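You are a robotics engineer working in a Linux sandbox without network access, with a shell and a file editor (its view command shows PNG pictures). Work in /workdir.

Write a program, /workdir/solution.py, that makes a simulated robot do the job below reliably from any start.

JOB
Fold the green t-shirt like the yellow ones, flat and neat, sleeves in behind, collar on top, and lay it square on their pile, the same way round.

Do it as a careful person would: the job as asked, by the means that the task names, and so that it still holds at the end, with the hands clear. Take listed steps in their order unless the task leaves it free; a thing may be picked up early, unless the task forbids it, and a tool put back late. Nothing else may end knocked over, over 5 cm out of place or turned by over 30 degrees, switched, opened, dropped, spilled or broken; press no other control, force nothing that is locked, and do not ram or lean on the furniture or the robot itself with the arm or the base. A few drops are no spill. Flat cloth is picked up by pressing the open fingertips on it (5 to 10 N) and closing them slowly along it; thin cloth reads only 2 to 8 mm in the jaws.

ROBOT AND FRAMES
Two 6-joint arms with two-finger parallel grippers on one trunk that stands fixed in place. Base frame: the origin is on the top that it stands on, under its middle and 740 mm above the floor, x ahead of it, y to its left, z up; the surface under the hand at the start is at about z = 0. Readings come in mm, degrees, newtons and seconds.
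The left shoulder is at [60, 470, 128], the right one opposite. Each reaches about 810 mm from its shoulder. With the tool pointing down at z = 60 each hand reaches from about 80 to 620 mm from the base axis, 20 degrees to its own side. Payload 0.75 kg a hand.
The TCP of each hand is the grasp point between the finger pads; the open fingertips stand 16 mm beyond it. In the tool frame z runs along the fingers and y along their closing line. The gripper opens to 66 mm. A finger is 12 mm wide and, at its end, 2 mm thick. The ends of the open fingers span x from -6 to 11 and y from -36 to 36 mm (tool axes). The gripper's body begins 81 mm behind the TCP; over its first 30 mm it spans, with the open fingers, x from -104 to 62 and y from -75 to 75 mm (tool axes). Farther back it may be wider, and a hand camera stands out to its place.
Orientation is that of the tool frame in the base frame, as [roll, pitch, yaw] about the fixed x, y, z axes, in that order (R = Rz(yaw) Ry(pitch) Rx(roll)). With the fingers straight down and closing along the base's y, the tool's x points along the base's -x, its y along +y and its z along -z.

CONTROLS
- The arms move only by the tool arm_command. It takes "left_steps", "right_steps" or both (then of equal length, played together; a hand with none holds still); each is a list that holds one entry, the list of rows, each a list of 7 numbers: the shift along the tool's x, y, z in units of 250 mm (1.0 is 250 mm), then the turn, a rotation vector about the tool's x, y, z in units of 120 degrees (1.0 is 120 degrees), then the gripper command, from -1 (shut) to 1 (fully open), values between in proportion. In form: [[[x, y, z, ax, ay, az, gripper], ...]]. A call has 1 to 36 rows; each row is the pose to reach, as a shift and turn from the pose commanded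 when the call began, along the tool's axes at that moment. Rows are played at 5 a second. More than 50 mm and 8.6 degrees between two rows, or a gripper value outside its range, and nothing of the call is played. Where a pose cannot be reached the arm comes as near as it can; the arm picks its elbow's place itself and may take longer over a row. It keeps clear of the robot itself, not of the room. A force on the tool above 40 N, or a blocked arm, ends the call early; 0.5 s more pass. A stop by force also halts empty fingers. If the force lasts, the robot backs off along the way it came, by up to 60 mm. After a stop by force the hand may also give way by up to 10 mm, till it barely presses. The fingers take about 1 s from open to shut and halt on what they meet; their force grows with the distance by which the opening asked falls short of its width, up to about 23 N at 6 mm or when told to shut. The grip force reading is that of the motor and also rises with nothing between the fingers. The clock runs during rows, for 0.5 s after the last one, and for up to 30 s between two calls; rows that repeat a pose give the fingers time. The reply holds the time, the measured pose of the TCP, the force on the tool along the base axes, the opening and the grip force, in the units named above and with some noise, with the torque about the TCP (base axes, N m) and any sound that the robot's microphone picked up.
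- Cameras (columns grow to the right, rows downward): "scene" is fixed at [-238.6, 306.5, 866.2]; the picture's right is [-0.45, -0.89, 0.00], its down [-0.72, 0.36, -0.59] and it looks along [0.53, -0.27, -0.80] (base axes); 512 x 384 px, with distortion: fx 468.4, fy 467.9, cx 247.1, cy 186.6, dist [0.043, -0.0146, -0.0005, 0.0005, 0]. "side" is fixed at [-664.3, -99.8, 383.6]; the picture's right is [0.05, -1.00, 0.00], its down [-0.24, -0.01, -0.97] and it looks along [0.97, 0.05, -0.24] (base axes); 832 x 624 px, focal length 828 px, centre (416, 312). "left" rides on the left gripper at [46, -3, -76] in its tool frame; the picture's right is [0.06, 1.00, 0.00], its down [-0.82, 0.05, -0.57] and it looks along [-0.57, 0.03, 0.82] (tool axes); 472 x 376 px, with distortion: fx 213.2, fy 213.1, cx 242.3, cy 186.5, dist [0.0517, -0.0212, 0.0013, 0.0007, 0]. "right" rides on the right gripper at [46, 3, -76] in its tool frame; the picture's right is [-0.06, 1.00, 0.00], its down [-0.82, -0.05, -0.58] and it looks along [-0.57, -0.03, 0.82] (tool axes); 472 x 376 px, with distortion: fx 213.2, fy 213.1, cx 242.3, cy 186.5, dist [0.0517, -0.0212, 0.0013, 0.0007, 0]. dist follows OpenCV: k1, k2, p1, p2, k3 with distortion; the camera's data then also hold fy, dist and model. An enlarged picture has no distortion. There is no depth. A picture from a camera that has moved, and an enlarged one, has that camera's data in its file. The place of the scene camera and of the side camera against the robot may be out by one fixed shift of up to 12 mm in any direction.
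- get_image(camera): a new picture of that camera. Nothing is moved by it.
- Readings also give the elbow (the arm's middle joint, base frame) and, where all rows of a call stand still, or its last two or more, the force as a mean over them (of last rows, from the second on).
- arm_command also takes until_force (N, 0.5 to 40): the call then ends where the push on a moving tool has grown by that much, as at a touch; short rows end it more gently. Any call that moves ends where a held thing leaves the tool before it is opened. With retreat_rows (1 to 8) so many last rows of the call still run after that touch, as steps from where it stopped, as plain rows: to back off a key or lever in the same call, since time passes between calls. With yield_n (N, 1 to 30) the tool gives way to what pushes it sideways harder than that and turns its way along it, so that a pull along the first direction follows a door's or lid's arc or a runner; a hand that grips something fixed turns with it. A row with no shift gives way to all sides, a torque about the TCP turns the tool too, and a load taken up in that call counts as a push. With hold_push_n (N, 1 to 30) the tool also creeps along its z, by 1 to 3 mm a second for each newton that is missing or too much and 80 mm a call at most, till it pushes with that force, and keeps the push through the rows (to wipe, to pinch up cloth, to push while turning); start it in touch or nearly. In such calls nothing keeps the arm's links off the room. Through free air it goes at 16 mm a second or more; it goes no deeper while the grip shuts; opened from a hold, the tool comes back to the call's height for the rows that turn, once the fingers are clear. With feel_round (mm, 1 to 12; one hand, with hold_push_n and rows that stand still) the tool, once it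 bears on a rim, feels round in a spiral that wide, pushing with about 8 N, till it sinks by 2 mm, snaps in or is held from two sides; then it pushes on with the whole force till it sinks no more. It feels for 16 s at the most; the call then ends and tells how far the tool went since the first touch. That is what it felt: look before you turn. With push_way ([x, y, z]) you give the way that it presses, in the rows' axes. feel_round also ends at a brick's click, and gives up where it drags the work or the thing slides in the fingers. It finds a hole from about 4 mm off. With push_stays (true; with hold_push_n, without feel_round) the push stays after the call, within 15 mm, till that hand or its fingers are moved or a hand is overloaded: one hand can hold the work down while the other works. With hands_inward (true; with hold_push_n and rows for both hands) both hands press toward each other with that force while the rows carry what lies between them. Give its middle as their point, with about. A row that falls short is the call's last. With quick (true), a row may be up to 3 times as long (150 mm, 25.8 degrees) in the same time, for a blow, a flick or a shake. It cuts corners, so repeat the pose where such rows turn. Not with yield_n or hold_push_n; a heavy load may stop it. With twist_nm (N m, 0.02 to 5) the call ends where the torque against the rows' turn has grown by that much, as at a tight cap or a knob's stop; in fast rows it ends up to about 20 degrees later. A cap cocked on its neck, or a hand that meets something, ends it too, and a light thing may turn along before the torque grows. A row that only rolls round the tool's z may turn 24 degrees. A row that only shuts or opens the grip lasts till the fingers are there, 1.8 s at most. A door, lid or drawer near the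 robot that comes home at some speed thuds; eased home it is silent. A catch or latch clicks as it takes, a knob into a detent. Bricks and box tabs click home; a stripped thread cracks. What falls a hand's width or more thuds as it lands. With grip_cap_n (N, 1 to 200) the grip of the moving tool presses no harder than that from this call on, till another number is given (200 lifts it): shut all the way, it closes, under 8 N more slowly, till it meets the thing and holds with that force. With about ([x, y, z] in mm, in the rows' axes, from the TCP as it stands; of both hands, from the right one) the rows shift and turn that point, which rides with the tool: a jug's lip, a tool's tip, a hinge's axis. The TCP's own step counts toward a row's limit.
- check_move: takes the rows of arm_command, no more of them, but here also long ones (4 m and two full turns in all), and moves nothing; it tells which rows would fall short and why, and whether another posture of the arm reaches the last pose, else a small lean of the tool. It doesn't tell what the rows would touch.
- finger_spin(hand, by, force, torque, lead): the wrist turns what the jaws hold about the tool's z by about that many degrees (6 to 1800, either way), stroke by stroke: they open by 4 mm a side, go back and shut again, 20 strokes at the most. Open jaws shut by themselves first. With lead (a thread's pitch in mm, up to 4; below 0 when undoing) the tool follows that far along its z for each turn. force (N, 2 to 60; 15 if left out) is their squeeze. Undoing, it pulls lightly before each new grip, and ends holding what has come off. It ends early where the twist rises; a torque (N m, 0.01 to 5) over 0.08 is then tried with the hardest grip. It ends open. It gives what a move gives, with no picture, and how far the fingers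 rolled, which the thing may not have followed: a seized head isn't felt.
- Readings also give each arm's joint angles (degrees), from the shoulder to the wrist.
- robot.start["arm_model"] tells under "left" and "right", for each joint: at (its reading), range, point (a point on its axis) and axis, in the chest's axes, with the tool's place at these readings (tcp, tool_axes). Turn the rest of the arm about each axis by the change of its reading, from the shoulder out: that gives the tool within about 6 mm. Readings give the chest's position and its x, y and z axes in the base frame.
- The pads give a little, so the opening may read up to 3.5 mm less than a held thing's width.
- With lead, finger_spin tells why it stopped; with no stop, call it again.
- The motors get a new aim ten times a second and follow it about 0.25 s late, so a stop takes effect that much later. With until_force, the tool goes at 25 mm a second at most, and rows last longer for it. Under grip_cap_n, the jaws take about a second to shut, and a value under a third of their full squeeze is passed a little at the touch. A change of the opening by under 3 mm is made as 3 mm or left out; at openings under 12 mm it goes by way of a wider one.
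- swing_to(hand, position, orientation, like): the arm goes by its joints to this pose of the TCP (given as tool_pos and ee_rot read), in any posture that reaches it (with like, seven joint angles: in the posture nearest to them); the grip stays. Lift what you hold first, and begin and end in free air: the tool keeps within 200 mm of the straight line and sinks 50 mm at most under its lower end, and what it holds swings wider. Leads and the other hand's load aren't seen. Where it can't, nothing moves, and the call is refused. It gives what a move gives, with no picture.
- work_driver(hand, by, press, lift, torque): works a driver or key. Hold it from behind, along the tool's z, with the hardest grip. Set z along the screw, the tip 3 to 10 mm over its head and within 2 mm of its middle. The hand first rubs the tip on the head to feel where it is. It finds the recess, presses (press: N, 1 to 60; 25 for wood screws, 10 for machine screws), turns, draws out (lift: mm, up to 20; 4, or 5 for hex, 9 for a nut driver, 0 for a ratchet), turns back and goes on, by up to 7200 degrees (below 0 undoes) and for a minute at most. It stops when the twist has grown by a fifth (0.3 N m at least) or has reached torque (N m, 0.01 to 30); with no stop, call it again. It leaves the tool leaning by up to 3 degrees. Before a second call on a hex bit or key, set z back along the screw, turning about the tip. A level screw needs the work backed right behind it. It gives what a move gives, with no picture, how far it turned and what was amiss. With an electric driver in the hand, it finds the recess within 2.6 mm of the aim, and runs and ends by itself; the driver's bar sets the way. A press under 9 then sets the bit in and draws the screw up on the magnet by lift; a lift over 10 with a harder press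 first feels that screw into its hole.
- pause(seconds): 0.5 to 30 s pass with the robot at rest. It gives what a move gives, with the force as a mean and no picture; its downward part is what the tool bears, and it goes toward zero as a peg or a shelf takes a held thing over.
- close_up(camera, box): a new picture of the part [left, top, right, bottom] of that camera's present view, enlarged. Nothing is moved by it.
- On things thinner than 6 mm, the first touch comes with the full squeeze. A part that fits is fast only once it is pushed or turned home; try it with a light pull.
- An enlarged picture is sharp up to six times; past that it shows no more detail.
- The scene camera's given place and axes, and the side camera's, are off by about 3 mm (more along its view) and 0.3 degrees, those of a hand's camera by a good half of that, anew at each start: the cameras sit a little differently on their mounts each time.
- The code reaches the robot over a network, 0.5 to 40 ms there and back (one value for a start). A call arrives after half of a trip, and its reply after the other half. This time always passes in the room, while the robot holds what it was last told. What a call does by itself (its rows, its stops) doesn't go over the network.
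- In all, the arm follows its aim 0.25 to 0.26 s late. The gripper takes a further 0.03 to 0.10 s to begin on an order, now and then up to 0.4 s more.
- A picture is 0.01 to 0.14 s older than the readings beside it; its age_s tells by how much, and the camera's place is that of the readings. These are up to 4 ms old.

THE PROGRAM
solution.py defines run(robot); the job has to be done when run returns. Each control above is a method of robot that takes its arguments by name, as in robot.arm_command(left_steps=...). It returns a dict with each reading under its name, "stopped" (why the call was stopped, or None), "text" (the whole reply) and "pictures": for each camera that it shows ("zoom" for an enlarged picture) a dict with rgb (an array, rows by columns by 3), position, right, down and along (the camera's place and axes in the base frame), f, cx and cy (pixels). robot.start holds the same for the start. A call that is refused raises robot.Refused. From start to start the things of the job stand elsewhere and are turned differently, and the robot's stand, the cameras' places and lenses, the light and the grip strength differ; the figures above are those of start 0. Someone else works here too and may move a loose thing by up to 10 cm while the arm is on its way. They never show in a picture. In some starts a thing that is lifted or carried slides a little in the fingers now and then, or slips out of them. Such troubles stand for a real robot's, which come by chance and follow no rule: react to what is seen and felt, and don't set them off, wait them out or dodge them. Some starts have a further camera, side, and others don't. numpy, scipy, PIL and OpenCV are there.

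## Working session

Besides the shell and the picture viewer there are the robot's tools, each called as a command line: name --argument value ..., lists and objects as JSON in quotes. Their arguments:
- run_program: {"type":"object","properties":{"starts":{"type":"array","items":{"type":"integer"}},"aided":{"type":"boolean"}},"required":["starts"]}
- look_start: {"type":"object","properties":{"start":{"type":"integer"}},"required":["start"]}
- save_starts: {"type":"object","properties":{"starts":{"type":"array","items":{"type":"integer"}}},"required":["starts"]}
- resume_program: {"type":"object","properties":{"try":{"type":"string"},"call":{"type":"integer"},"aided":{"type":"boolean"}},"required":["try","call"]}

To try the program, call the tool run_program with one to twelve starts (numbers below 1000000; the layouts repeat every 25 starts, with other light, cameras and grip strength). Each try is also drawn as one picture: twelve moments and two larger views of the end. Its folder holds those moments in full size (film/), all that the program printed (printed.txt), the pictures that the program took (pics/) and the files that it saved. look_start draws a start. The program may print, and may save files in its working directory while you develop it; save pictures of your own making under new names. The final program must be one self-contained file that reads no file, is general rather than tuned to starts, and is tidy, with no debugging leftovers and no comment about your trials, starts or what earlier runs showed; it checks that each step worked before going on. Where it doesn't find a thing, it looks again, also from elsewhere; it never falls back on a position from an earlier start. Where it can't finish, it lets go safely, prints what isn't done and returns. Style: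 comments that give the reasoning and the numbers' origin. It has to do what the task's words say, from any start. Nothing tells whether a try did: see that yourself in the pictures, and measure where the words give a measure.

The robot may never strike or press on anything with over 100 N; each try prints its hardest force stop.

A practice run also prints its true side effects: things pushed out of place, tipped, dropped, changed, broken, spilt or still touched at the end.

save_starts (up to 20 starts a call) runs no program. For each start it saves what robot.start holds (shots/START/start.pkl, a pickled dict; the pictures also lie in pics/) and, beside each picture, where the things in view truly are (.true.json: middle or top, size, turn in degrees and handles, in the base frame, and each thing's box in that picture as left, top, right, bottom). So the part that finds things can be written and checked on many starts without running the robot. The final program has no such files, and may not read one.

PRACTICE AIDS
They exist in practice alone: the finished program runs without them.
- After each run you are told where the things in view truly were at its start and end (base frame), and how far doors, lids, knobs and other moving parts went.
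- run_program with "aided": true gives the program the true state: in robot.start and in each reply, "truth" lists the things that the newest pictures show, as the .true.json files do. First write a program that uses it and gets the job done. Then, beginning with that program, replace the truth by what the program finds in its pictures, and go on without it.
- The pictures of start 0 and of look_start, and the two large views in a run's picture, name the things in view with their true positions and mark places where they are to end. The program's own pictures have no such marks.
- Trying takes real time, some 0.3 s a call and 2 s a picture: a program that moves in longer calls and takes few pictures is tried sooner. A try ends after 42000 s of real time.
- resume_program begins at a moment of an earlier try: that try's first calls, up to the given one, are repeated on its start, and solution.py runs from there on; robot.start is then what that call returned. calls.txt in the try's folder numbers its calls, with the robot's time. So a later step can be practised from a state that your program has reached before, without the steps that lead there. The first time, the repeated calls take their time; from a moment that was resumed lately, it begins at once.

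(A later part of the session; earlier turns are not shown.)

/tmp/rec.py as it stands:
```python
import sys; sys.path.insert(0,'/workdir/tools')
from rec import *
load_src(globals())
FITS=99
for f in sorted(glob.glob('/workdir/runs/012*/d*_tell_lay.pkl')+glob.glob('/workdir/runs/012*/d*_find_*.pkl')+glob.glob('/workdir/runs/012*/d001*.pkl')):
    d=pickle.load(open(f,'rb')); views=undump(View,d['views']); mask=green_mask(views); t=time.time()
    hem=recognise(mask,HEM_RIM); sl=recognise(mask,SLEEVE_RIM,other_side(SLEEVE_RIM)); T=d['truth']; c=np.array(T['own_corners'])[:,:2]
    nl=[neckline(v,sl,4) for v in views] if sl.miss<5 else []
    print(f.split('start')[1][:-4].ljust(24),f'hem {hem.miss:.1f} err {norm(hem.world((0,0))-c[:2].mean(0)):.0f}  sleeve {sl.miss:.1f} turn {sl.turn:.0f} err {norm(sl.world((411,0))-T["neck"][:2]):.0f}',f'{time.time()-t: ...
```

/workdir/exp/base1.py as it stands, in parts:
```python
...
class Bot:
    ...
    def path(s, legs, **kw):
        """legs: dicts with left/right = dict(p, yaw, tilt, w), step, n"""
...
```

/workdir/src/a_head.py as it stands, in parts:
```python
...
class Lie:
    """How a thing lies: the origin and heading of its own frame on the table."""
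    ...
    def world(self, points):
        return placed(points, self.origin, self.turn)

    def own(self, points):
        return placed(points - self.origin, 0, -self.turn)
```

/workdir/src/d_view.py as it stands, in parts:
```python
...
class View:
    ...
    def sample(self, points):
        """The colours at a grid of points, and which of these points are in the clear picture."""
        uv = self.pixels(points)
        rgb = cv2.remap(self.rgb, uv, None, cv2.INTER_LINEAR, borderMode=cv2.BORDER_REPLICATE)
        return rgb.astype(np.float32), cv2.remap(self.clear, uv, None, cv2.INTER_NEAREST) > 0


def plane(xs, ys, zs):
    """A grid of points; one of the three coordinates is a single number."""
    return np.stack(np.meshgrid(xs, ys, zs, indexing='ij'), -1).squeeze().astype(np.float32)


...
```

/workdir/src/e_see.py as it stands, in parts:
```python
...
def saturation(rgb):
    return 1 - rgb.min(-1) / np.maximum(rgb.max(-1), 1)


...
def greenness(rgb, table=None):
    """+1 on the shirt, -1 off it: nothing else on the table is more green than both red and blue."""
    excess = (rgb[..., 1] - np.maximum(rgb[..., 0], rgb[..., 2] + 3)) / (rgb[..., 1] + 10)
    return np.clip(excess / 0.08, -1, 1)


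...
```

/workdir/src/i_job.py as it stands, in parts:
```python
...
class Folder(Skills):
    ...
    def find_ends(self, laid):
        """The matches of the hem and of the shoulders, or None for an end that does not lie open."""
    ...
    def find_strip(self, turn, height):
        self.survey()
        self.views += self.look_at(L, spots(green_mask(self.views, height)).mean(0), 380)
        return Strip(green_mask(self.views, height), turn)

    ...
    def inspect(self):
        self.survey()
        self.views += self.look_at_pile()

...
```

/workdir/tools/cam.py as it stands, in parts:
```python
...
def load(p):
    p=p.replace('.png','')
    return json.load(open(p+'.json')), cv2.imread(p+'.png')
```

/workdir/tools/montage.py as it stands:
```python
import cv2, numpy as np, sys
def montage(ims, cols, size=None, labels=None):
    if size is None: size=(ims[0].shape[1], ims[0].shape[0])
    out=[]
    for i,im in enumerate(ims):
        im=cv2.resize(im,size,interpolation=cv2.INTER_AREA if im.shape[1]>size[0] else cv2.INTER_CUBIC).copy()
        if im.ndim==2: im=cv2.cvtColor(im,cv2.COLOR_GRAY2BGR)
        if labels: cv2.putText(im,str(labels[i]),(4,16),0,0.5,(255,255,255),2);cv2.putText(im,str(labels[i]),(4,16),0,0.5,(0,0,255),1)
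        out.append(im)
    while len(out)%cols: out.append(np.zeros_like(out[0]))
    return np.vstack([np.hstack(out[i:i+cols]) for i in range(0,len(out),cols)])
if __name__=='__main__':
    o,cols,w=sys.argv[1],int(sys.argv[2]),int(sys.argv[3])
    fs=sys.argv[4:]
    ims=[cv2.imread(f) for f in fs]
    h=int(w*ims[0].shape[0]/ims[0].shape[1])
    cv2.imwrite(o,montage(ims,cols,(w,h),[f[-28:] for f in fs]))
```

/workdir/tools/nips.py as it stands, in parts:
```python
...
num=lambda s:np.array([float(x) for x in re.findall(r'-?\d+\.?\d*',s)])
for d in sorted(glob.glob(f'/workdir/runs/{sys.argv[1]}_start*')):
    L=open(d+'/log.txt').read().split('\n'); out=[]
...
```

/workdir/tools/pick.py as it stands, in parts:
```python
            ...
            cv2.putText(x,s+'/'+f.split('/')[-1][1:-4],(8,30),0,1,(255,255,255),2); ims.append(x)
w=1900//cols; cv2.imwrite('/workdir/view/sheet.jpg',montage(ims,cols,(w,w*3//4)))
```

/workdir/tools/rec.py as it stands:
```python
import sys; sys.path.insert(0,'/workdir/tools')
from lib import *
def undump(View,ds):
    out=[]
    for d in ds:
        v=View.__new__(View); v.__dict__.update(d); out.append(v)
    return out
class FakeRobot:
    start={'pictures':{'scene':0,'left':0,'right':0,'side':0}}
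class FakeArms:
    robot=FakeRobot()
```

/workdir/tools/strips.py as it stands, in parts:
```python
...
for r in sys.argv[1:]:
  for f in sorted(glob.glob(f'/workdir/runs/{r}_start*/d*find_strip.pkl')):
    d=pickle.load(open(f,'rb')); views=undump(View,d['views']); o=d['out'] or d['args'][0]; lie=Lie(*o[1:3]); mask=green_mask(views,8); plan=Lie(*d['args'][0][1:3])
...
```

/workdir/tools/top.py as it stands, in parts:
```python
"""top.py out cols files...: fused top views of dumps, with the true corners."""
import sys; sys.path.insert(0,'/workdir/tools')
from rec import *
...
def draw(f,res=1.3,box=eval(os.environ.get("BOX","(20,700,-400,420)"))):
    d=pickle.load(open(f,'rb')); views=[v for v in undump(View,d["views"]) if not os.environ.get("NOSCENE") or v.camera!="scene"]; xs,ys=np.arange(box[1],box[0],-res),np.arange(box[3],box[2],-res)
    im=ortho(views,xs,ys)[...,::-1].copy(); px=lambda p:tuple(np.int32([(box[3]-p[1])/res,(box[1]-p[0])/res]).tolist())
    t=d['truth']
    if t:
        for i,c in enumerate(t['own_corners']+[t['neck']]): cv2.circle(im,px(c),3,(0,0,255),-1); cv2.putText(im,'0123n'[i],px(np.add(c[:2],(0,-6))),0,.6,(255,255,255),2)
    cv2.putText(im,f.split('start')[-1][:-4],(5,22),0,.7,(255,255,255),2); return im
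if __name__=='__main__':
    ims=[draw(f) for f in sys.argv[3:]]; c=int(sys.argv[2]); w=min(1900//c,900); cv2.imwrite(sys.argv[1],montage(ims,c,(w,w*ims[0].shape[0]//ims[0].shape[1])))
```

```bash
cd /workdir && cat > tools/stages.py <<'EOF'
"""stages.py RUN [starts]: per start the flat state, the strip, the tucked strip, the packet and the end, each in its own frame"""
import sys; sys.path.insert(0,'/workdir/tools')
from top import *
import glob
def framed(f,lie,ar,br,z,res=1.0,marks=True):
    d=pickle.load(open(f,'rb')); views=undump(View,d['views']); xs,ys=np.arange(ar[1],ar[0],-res),np.arange(br[1],br[0],-res)
    g=plane(xs,ys,z); g[...,:2]=lie.world(g[...,:2]); tot=0; W=1e-30
    for v in views:
        rgb,seen=v.sample(g); b=rgb.max(-1); robot=(b<30)|((b<110)&(saturation(rgb)<.3))|(rgb[...,2]>rgb[...,1]); seen&=~(robot&(greenness(rgb)<.5))
        ray=g-np.float32(v.pos); f2=(ray*ray).sum(-1); w=seen*np.float64(v.focal[0]**2*ray[...,2]**4/f2**3)**3; tot=tot+w[...,None]*rgb; W=W+w
    im=np.uint8(np.clip(tot/W[...,None]*1.35,0,255))[...,::-1].copy(); px=lambda p:tuple(np.int32([(br[1]-p[1])/res,(ar[1]-p[0])/res]).tolist())
    t=d['truth']
    if t and marks:
        for i,c in enumerate(t['own_corners']+[t['neck']]): q=lie.own(np.array(c[:2])); cv2.circle(im,px(q),3,(0,0,255),-1); cv2.putText(im,'0123n'[i],px(q+(0,-6)),0,.6,(255,255,255),2)
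    cv2.putText(im,f.split('start')[-1][:8],(5,22),0,.7,(255,255,255),2); return im,px,d
if __name__=='__main__':
  rows=[]
  for d in sorted(glob.glob(f'/workdir/runs/{sys.argv[1]}_start*')):
    if len(sys.argv)>2 and d.split('start')[-1] not in sys.argv[2:]: continue
    fs=sorted(glob.glob(d+'/d*find_strip.pkl'))
    if not fs: continue
    fe=[f for f in sorted(glob.glob(d+'/d*find_ends.pkl')) if f<fs[-1]][-1]; o=pickle.load(open(fe,'rb'))['out']; fs=[f for f in fs if f>fe][:3]
    row=[framed(fe,Lie(*o[1][1:3]),(-40,460),(-270,270),4,1.1)[0]]
    for f in fs:
        o=pickle.load(open(f,'rb'))['out']; b,px,_=framed(f,Lie(*o[1:3]),(-40,460),(-190,190),10,1.1)
        cv2.rectangle(b,px((o[4]['length'],94)),px((0,-94)),(255,0,0),1); row.append(b)
    fi=sorted(glob.glob(d+'/d*inspect.pkl'))
    if fi:
        p=[pickle.load(open(f,'rb'))['pile'] for f in sorted(glob.glob(d+'/d*.pkl'))]; p=[x for x in p if x][-1]
        c,px,_=framed(fi[-1],Lie(np.array(p['centre'][:2]),p['yaw']+90),(-250,250),(-240,240),50,1.1); cv2.rectangle(c,px((114,94)),px((-114,-94)),(255,0,0),1); row.append(c)
    r=np.hstack([r[:454] for r in row]); rows.append(np.pad(r,((0,0),(0,max(0,1970-r.shape[1])),(0,0)))[:,:1970])
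  for i in range(0,len(rows),4): cv2.imwrite(f'/workdir/view/stages{i//4}.jpg',np.vstack(rows[i:i+4]))
  print(len(rows))
EOF
python3 tools/stages.py 015
```

```text
10
```

View /workdir/view/stages0.jpg

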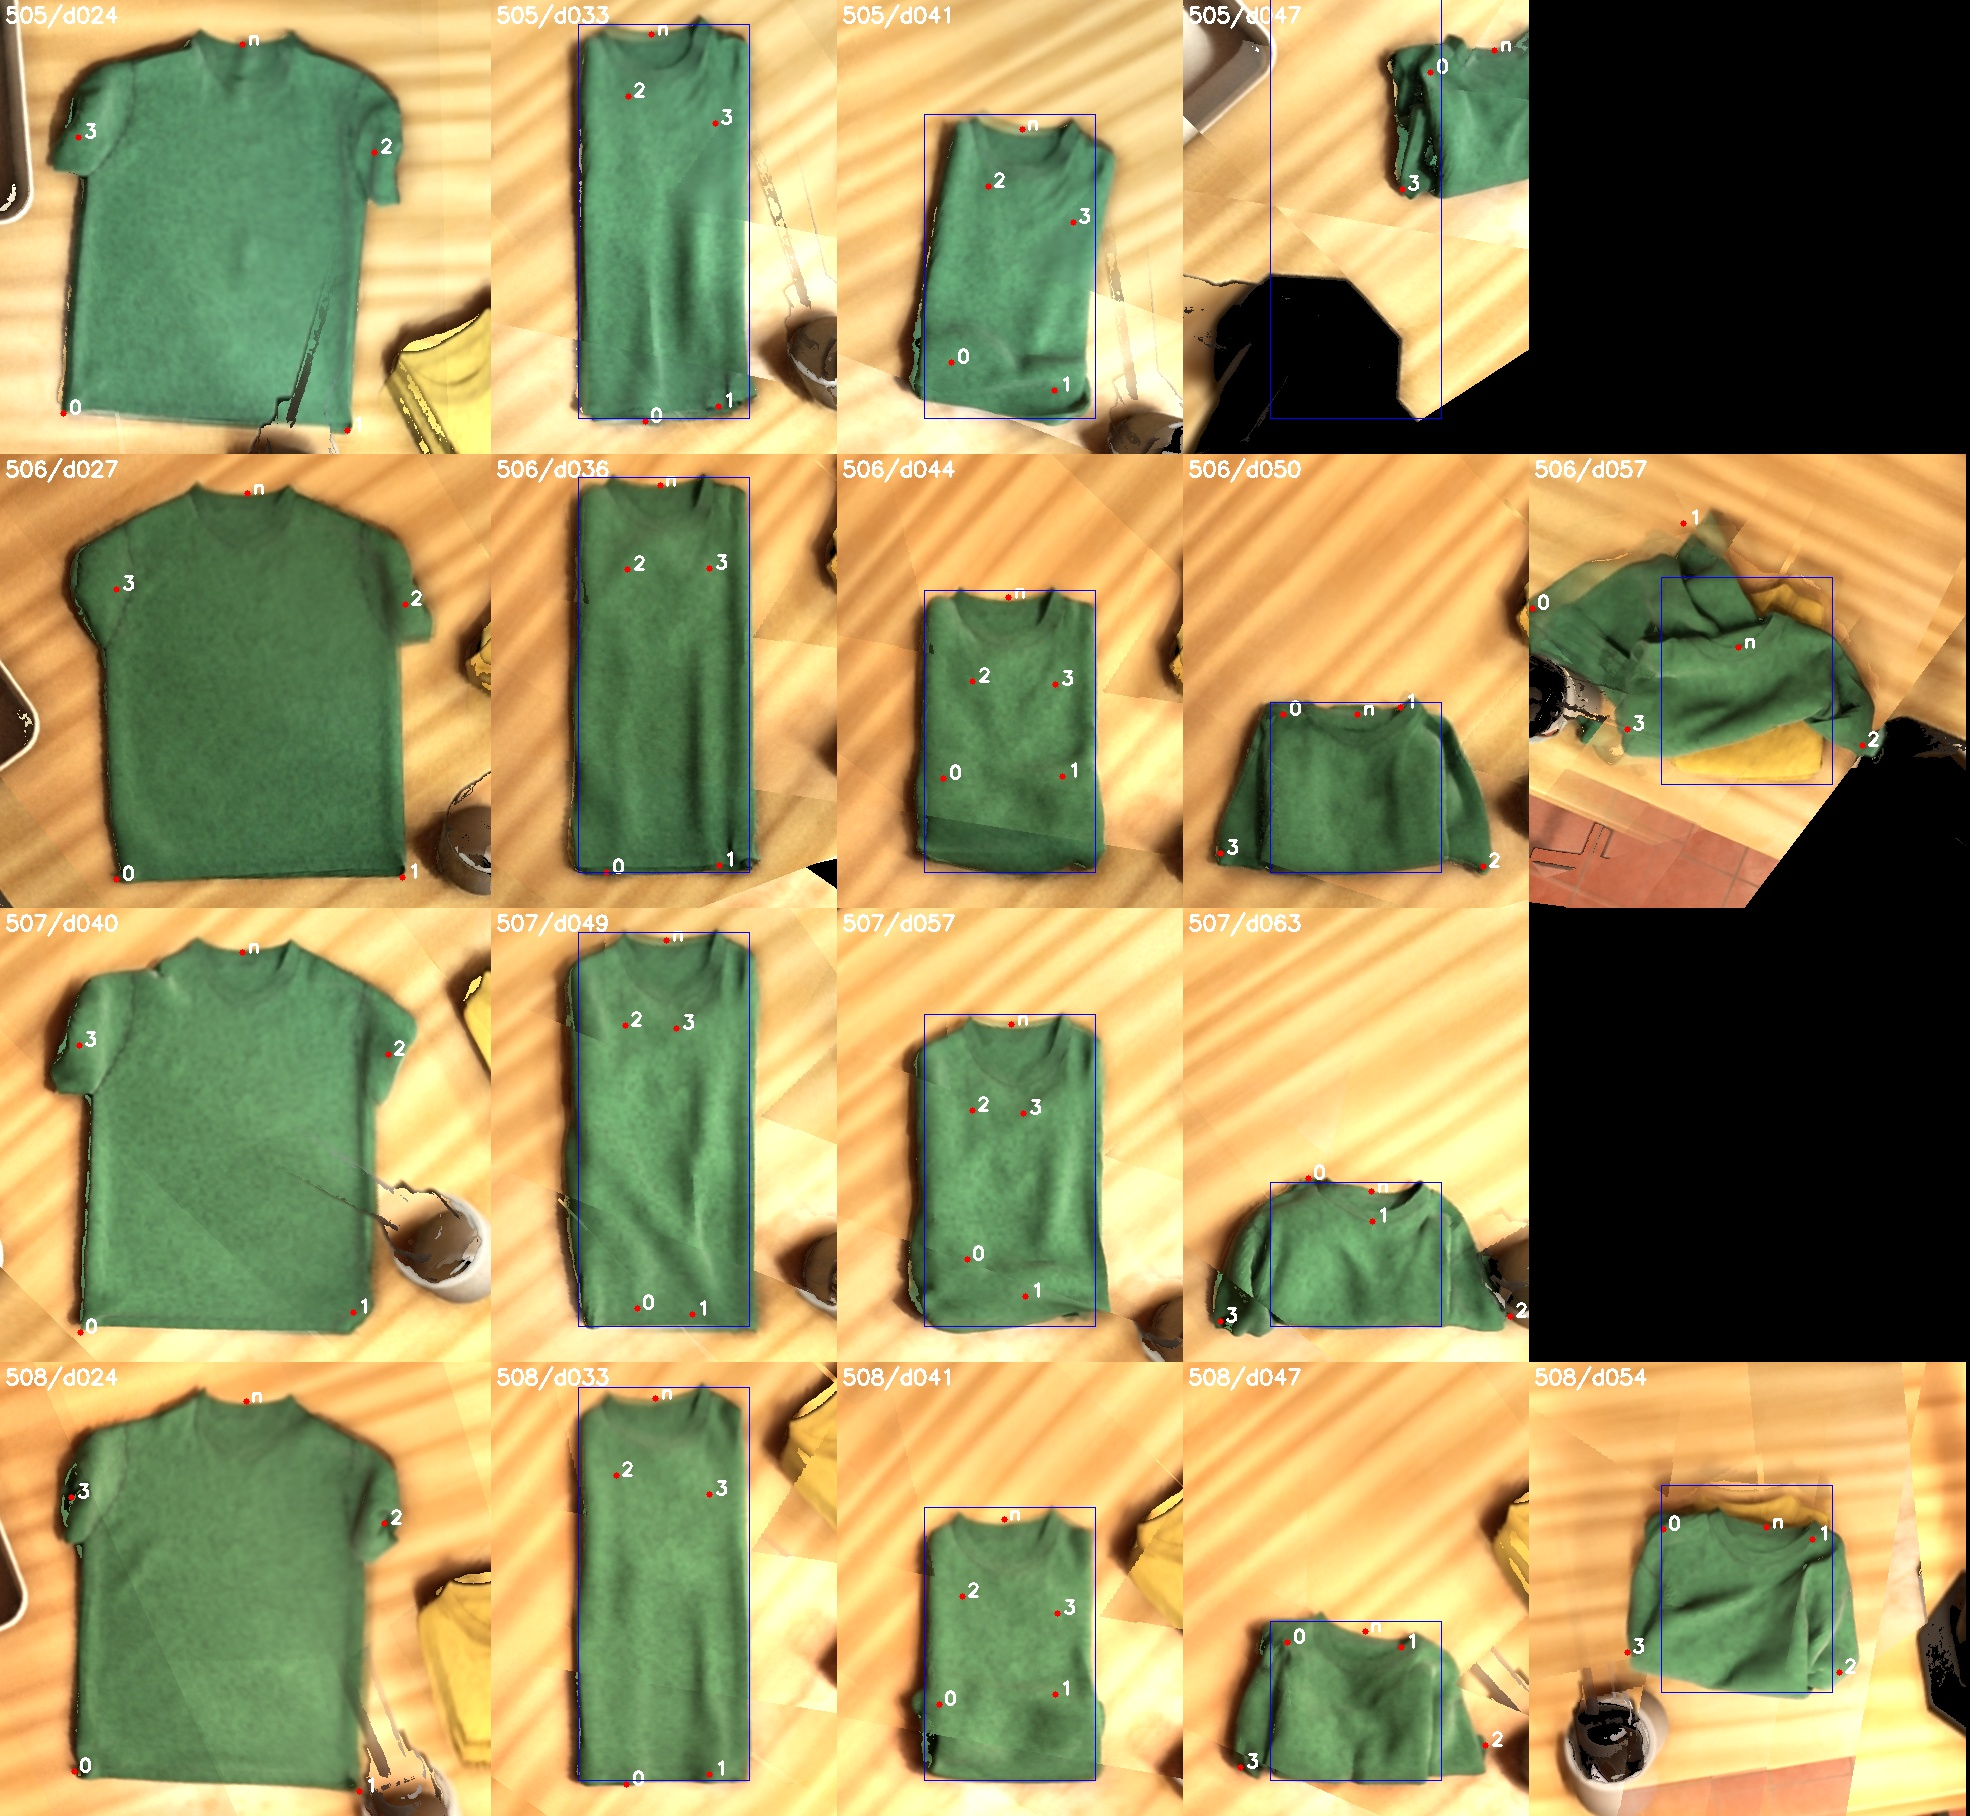

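View /workdir/view/stages1.jpg

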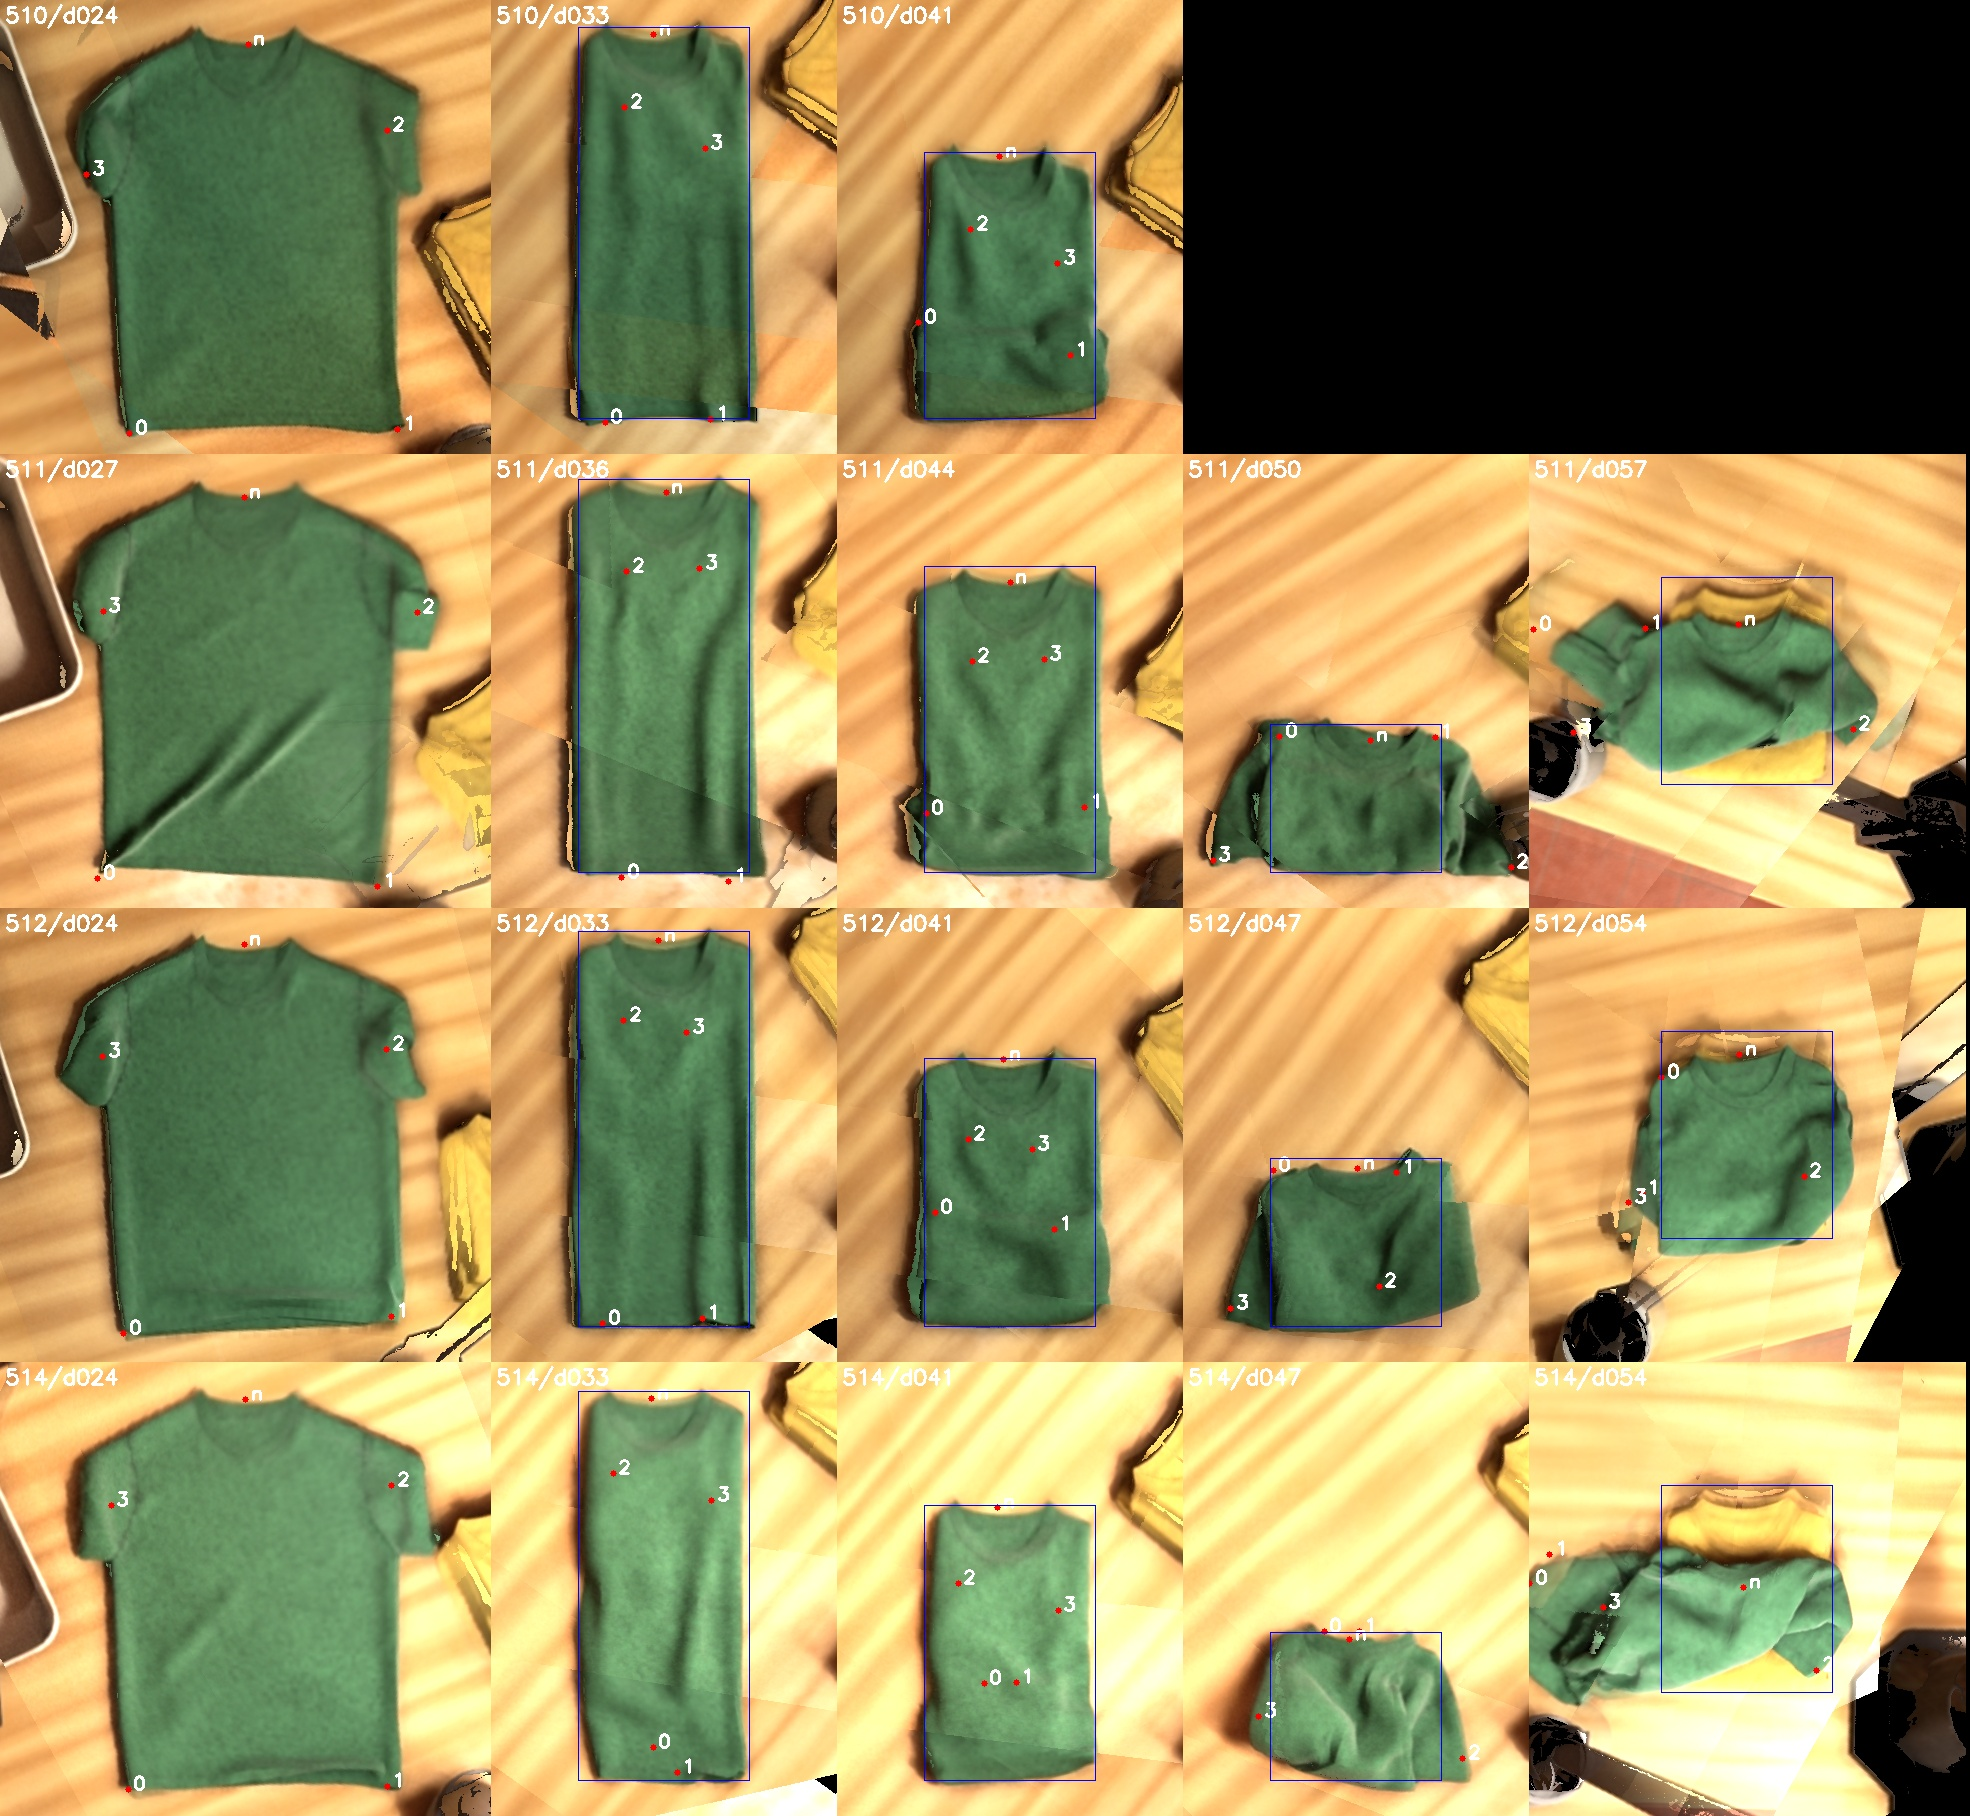

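```bash
cd /workdir && ls runs/015_start508/s0*.jpg | sed 's/.*\///' | tr '\n' ' '; python3 - <<'EOF'
import glob,cv2
for d in sorted(glob.glob('/workdir/runs/015_*')):
    f=sorted(glob.glob(d+'/s0*.jpg'))[0]; print(d[-3:],cv2.imread(f).shape[1]>900,end='; ')
EOF
```

```text
s003_nip.jpg s005_trail.jpg s006_trail.jpg s007_nip.jpg s009_take_far_corners.jpg s010_release.jpg s011_trail.jpg s012_trail.jpg s013_nip.jpg s015_carry.jpg s016_lay_doubled.jpg s017_release.jpg s019_nip.jpg s021_carry.jpg s022_lay_by_hem.jpg s023_release.jpg s027_nip.jpg s029_carry.jpg s030_fold_sides.jpg s031_fold_sides.jpg s032_release.jpg s036_nip.jpg s038_tuck_hem.jpg s039_tuck_hem.jpg s040_release.jpg s042_nip.jpg s044_fold_in_half.jpg s045_fold_in_half.jpg s046_release.jpg s048_nip.jpg s050_stack.jpg s051_carry.jpg s052_stack.jpg s053_release.jpg s055_end.jpg 505 True; 506 True; 507 True; 508 True; 509 True; 510 True; 511 True; 512 True; 513 True; 514 True; 518 True; 521 True; 
```

View /workdir/view/stages.jpg

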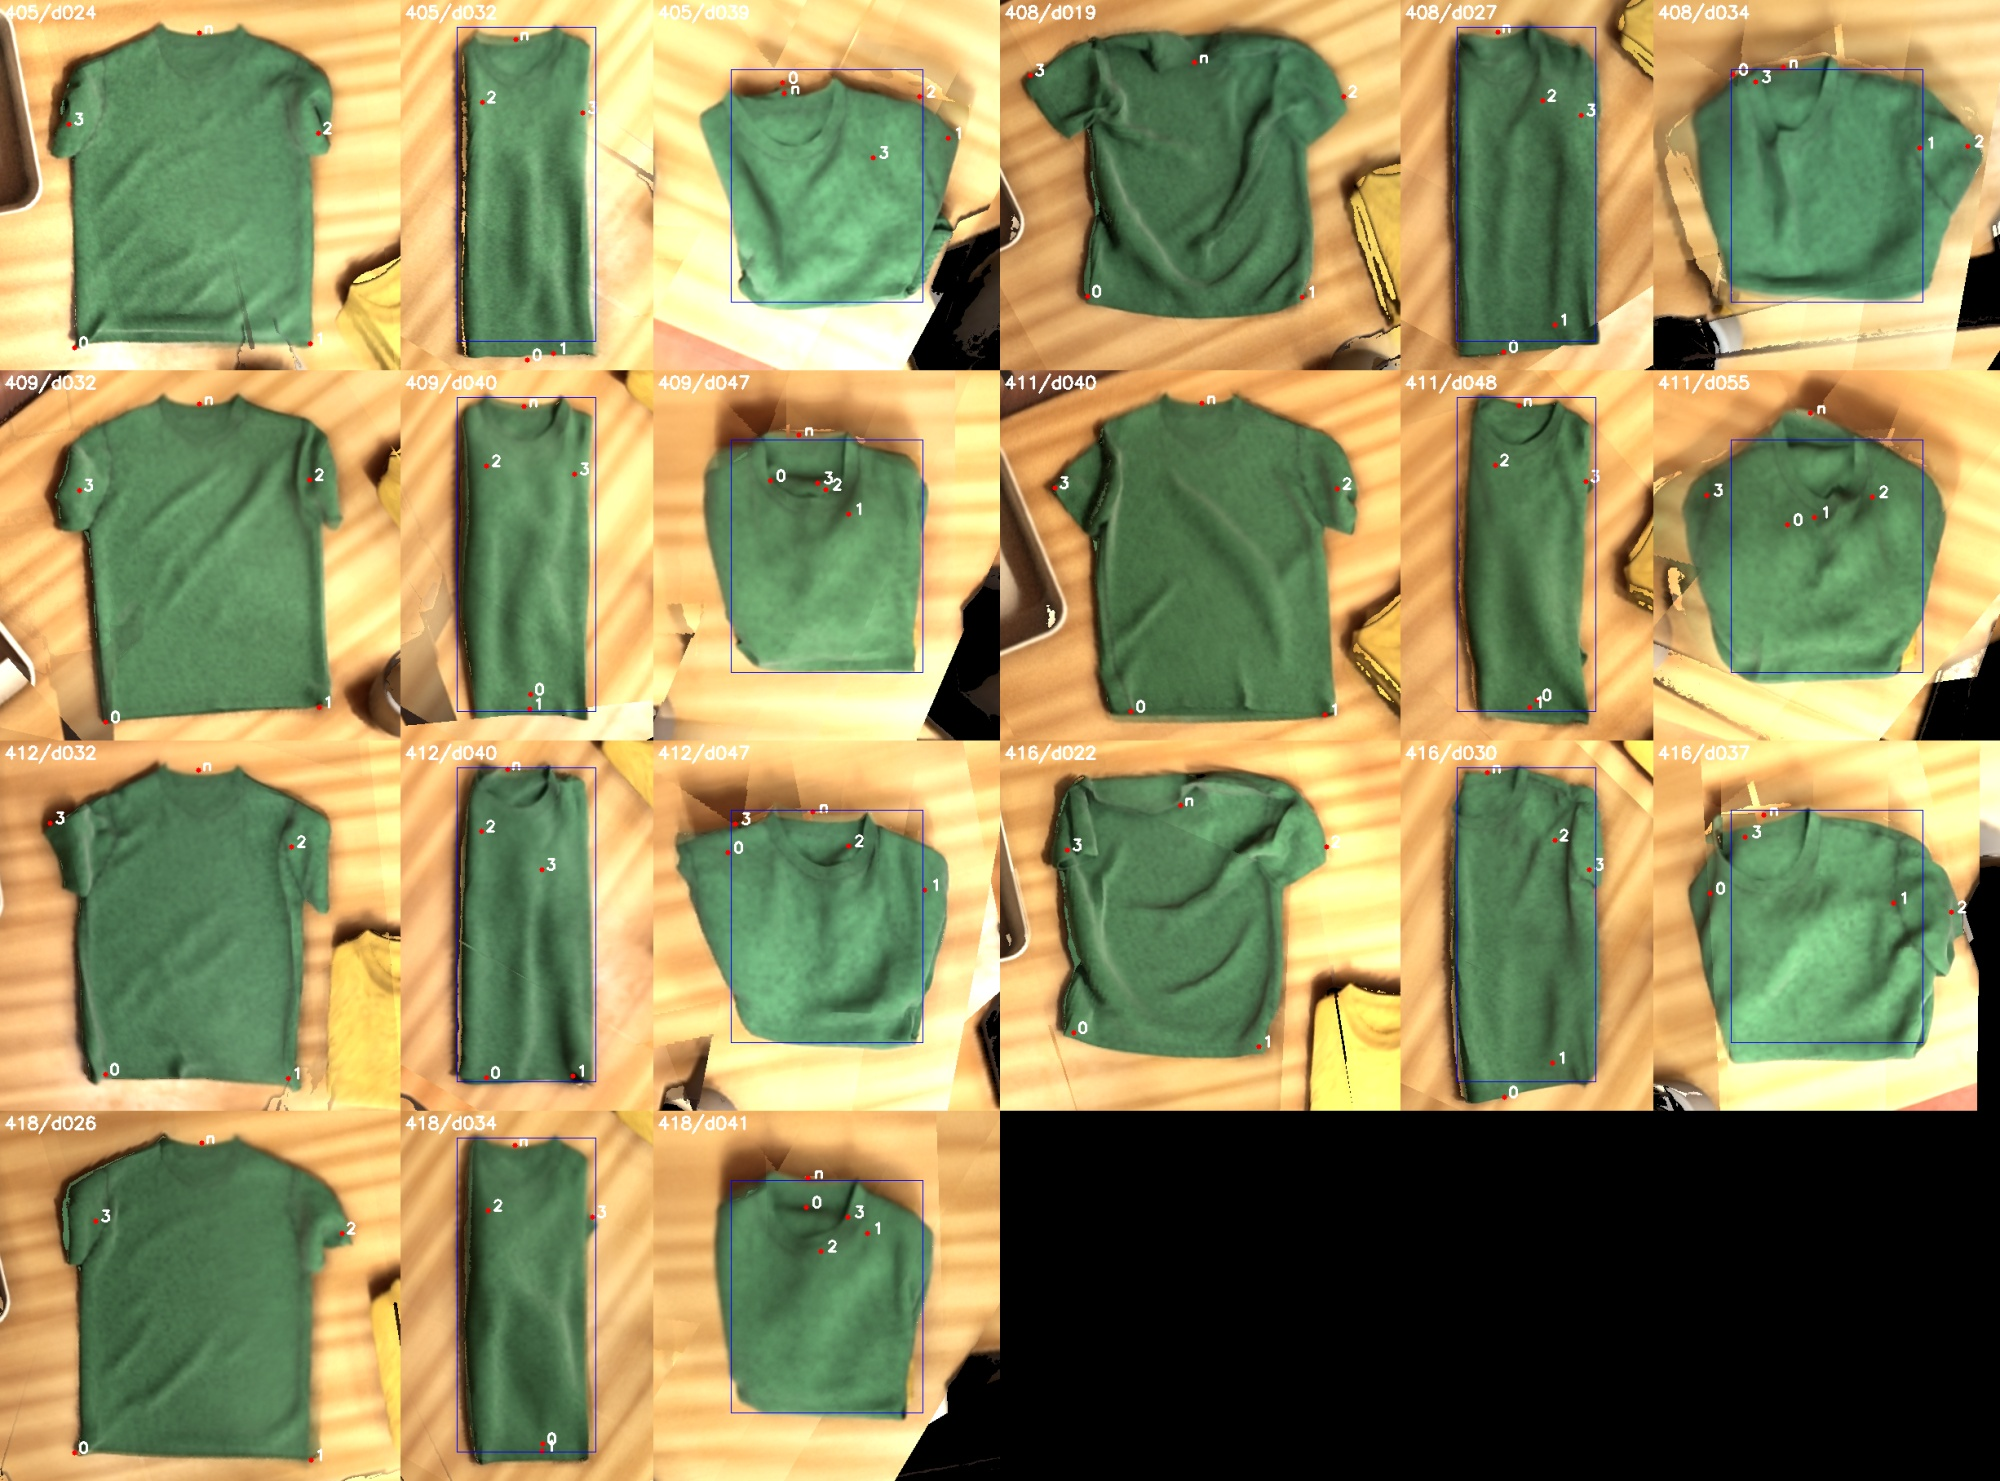

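```bash
cd /workdir && cat > tools/crop.py <<'EOF'
"""crop.py cols RUN/START:n,... : chosen snapshots (scene | side), cropped round the green cloth"""
import sys,glob,cv2,numpy as np
sys.path.insert(0,'/workdir/tools')
from montage import montage
cols=int(sys.argv[1]); ims=[]
for a in sys.argv[2:]:
    r,rest=a.split('/'); s,ns=rest.split(':')
    for n in ns.split(','):
        f=glob.glob(f'/workdir/runs/{r}_start{s}*/s{int(n):03d}_*.jpg')[0]; im=cv2.imread(f)
        for x in (im[:,:832],im[:,832:]):
            if x.shape[1]==0: continue
            q=x.astype(int); g=np.argwhere(cv2.erode(np.uint8((q[...,1]>q[...,2]+6)&(q[...,1]>q[...,0]+4)),np.ones((5,5),np.uint8)))
            c=(np.percentile(g,1,axis=0)+np.percentile(g,99,axis=0))/2 if len(g) else np.array([312,416]); h=150
            y0,x0=int(np.clip(c[0]-h-15,0,624-2*h)),int(np.clip(c[1]-h,0,832-2*h)); x=cv2.convertScaleAbs(cv2.resize(x[y0:y0+2*h,x0:x0+2*h],(480,480),interpolation=cv2.INTER_CUBIC),alpha=1.35)
            cv2.putText(x,s+'/'+f.split('/')[-1][1:-4],(8,24),0,.7,(255,255,255),2); ims.append(x)
w=1920//cols; cv2.imwrite('/workdir/view/sheet.jpg',montage(ims,cols,(w,w)))
EOF
ls runs/014_start409/s0*.jpg runs/014_start418/s0*.jpg | grep -E "stack|carry" | tail -12; python3 tools/crop.py 4 015/508:36,38,42,44,45,48,50,51
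```

```text
runs/014_start409/s022_carry.jpg
runs/014_start409/s029_carry.jpg
runs/014_start409/s036_carry.jpg
runs/014_start409/s043_stack.jpg
runs/014_start409/s044_carry.jpg
runs/014_start409/s045_stack.jpg
runs/014_start418/s015_carry.jpg
runs/014_start418/s023_carry.jpg
runs/014_start418/s030_carry.jpg
runs/014_start418/s037_stack.jpg
runs/014_start418/s038_carry.jpg
runs/014_start418/s039_stack.jpg
```

View /workdir/view/sheet.jpg

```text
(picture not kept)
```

```bash
cd /workdir && ls runs/015_start509/d*find_ends.pkl runs/015_start513/d*.pkl runs/015_start507/d*find_ends.pkl runs/015_start518/d*find_ends.pkl | tr '\n' ' '; BOX="(0,760,-450,560)" python3 tools/top.py view/t.jpg 4 $(ls runs/015_start509/d*find_ends.pkl | sed -n 2,6p) $(ls runs/015_start513/d*find_ends.pkl | sed -n 2p) $(ls runs/015_start507/d*find_ends.pkl | sed -n 2p) $(ls runs/015_start518/d*find_ends.pkl | sed -n 2,5p) $(ls runs/015_start505/d*find_strip.pkl | sed -n 1p); grep -A12 "> lay_by_sleeves" runs/015_start513/log.txt | head -16 | cut -c1-260; grep -B3 -A3 "SETBACK" runs/015_start507/log.txt | cut -c1-260
```

```text
runs/015_start507/d002_find_ends.pkl runs/015_start507/d024_find_ends.pkl runs/015_start507/d034_find_ends.pkl runs/015_start507/d040_find_ends.pkl runs/015_start507/d070_find_ends.pkl runs/015_start509/d002_find_ends.pkl runs/015_start509/d012_find_ends.pkl runs/015_start509/d018_find_ends.pkl runs/015_start509/d024_find_ends.pkl runs/015_start509/d033_find_ends.pkl runs/015_start509/d043_find_ends.pkl runs/015_start509/d046_find_ends.pkl runs/015_start509/d049_find_ends.pkl runs/015_start513/d001_get_bearings.pkl runs/015_start513/d002_find_ends.pkl runs/015_start513/d004_pinch.pkl runs/015_start513/d008_pinch.pkl runs/015_start513/d012_find_ends.pkl runs/015_start513/d014_pinch.pkl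 runs/015_start513/d016_find_ends.pkl runs/015_start513/d018_pinch.pkl runs/015_start513/d020_find_ends.pkl runs/015_start513/d022_pinch.pkl runs/015_start518/d002_find_ends.pkl runs/015_start518/d018_find_ends.pkl runs/015_start518/d024_find_ends.pkl runs/015_start518/d034_find_ends.pkl runs/015_start518/d040_find_ends.pkl runs/015_start518/d046_find_ends.pkl   > lay_by_sleeves (Lie([620. 140.],179.5,m4.0)) t=94 real=1806
    > pinch ({left:fn,right:fn}) t=94 real=1806
      #76 t=97.5 rows 9 real 11 l [283. 388. 144.] w 66.0 g 0.1 Fz 1 r [307. -83. 152.] w 66.0 g 0.2 Fz -1 
      > nip ({left:P([291. 358.   0.],y-58,l[ 5. -9.]),right:P([303. -83.   0.],y77,l[0. 0.])},5.0,16) t=98 real=1821
        #79 t=99.8 rows 4 real 12 l [292. 365.  35.] w 31.2 g 0.0 Fz 3 r [306. -75.  41.] w 31.6 g 0.1 Fz 4 
        #80 t=101.4 rows 3 real 44 l [286. 363.  16.] w 31.6 g 0.1 Fz 13 r [304. -77.  18.] w 28.8 g 0.7 Fz 11 
        #81 t=102.5 rows 6 real 32 l [284. 362.  16.] w 17.2 g 3.3 Fz 10 r [304. -76.  18.] w 10.8 g 1.3 Fz 4 stopped in row 2 (left hand): the force on the tool passed its limit at 49 N (the readings are from after the stop); the commanded pose is now the mea
        SNAP 13 nip corners [[262, 36, 9], [490, -37, 2], [299, -94, 0], [279, 378, 12]] neck [200, 144, 3] open 0.58 top 27.0
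        POSES {left:P([288. 355.   2.],y-58,l[ 5. -9.]),right:P([304. -81.   2.],y77,l[0. 0.])} TIPS [288. 355.   2.] [304. -81.   2.]
        SETBACK stopped in row 2 (left hand): the force on the tool passed its limit at 49 N (the readings are from after the stop); the commanded pose is now the measured one
> let_go () t=102 real=1912
  > release (left,right) t=102 real=1912
    #84 t=104.4 rows 5 real 51 l [281. 369.  48.] w 30.0 g 0.0 Fz -5 r [303. -80.  42.] w 30.4 g 0.0 Fz -5 
--
  > lay_by_sleeves (Lie([618. 145.],180.0,m3.9)) t=109 real=1986
    > pinch ({left:fn,right:fn}) t=109 real=1986
    #296 t=347.6 rows 12 real 86 l [ 164. -141.   67.] w 3.8 g 17.2 Fz 3 r [  95. -356.   81.] w 2.7 g 17.0 Fz 3 
    SNAP 68 stack corners [[129, -6, 3], [143, -90, 6], [-8, -302, 43], [79, -66, 36]] neck [156, -279, 56] open 0.37 top 81.0
    POSES {left:P([ 161. -150.   54.],y-17,l[  3. -15.]),right:P([  97. -367.   70.],y163,l[-10. -28.])} TIPS [ 161. -150.   54.] [  97. -367.   70.]
    SETBACK a hand fell short of its aim
> let_go () t=348 real=7434
  > release (left,right) t=348 real=7434
    #299 t=349.6 rows 5 real 53 l [ 168. -128.   72.] w 29.7 g 0.1 Fz -4 r [  99. -347.  113.] w 29.7 g 0.0 Fz -5 
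```

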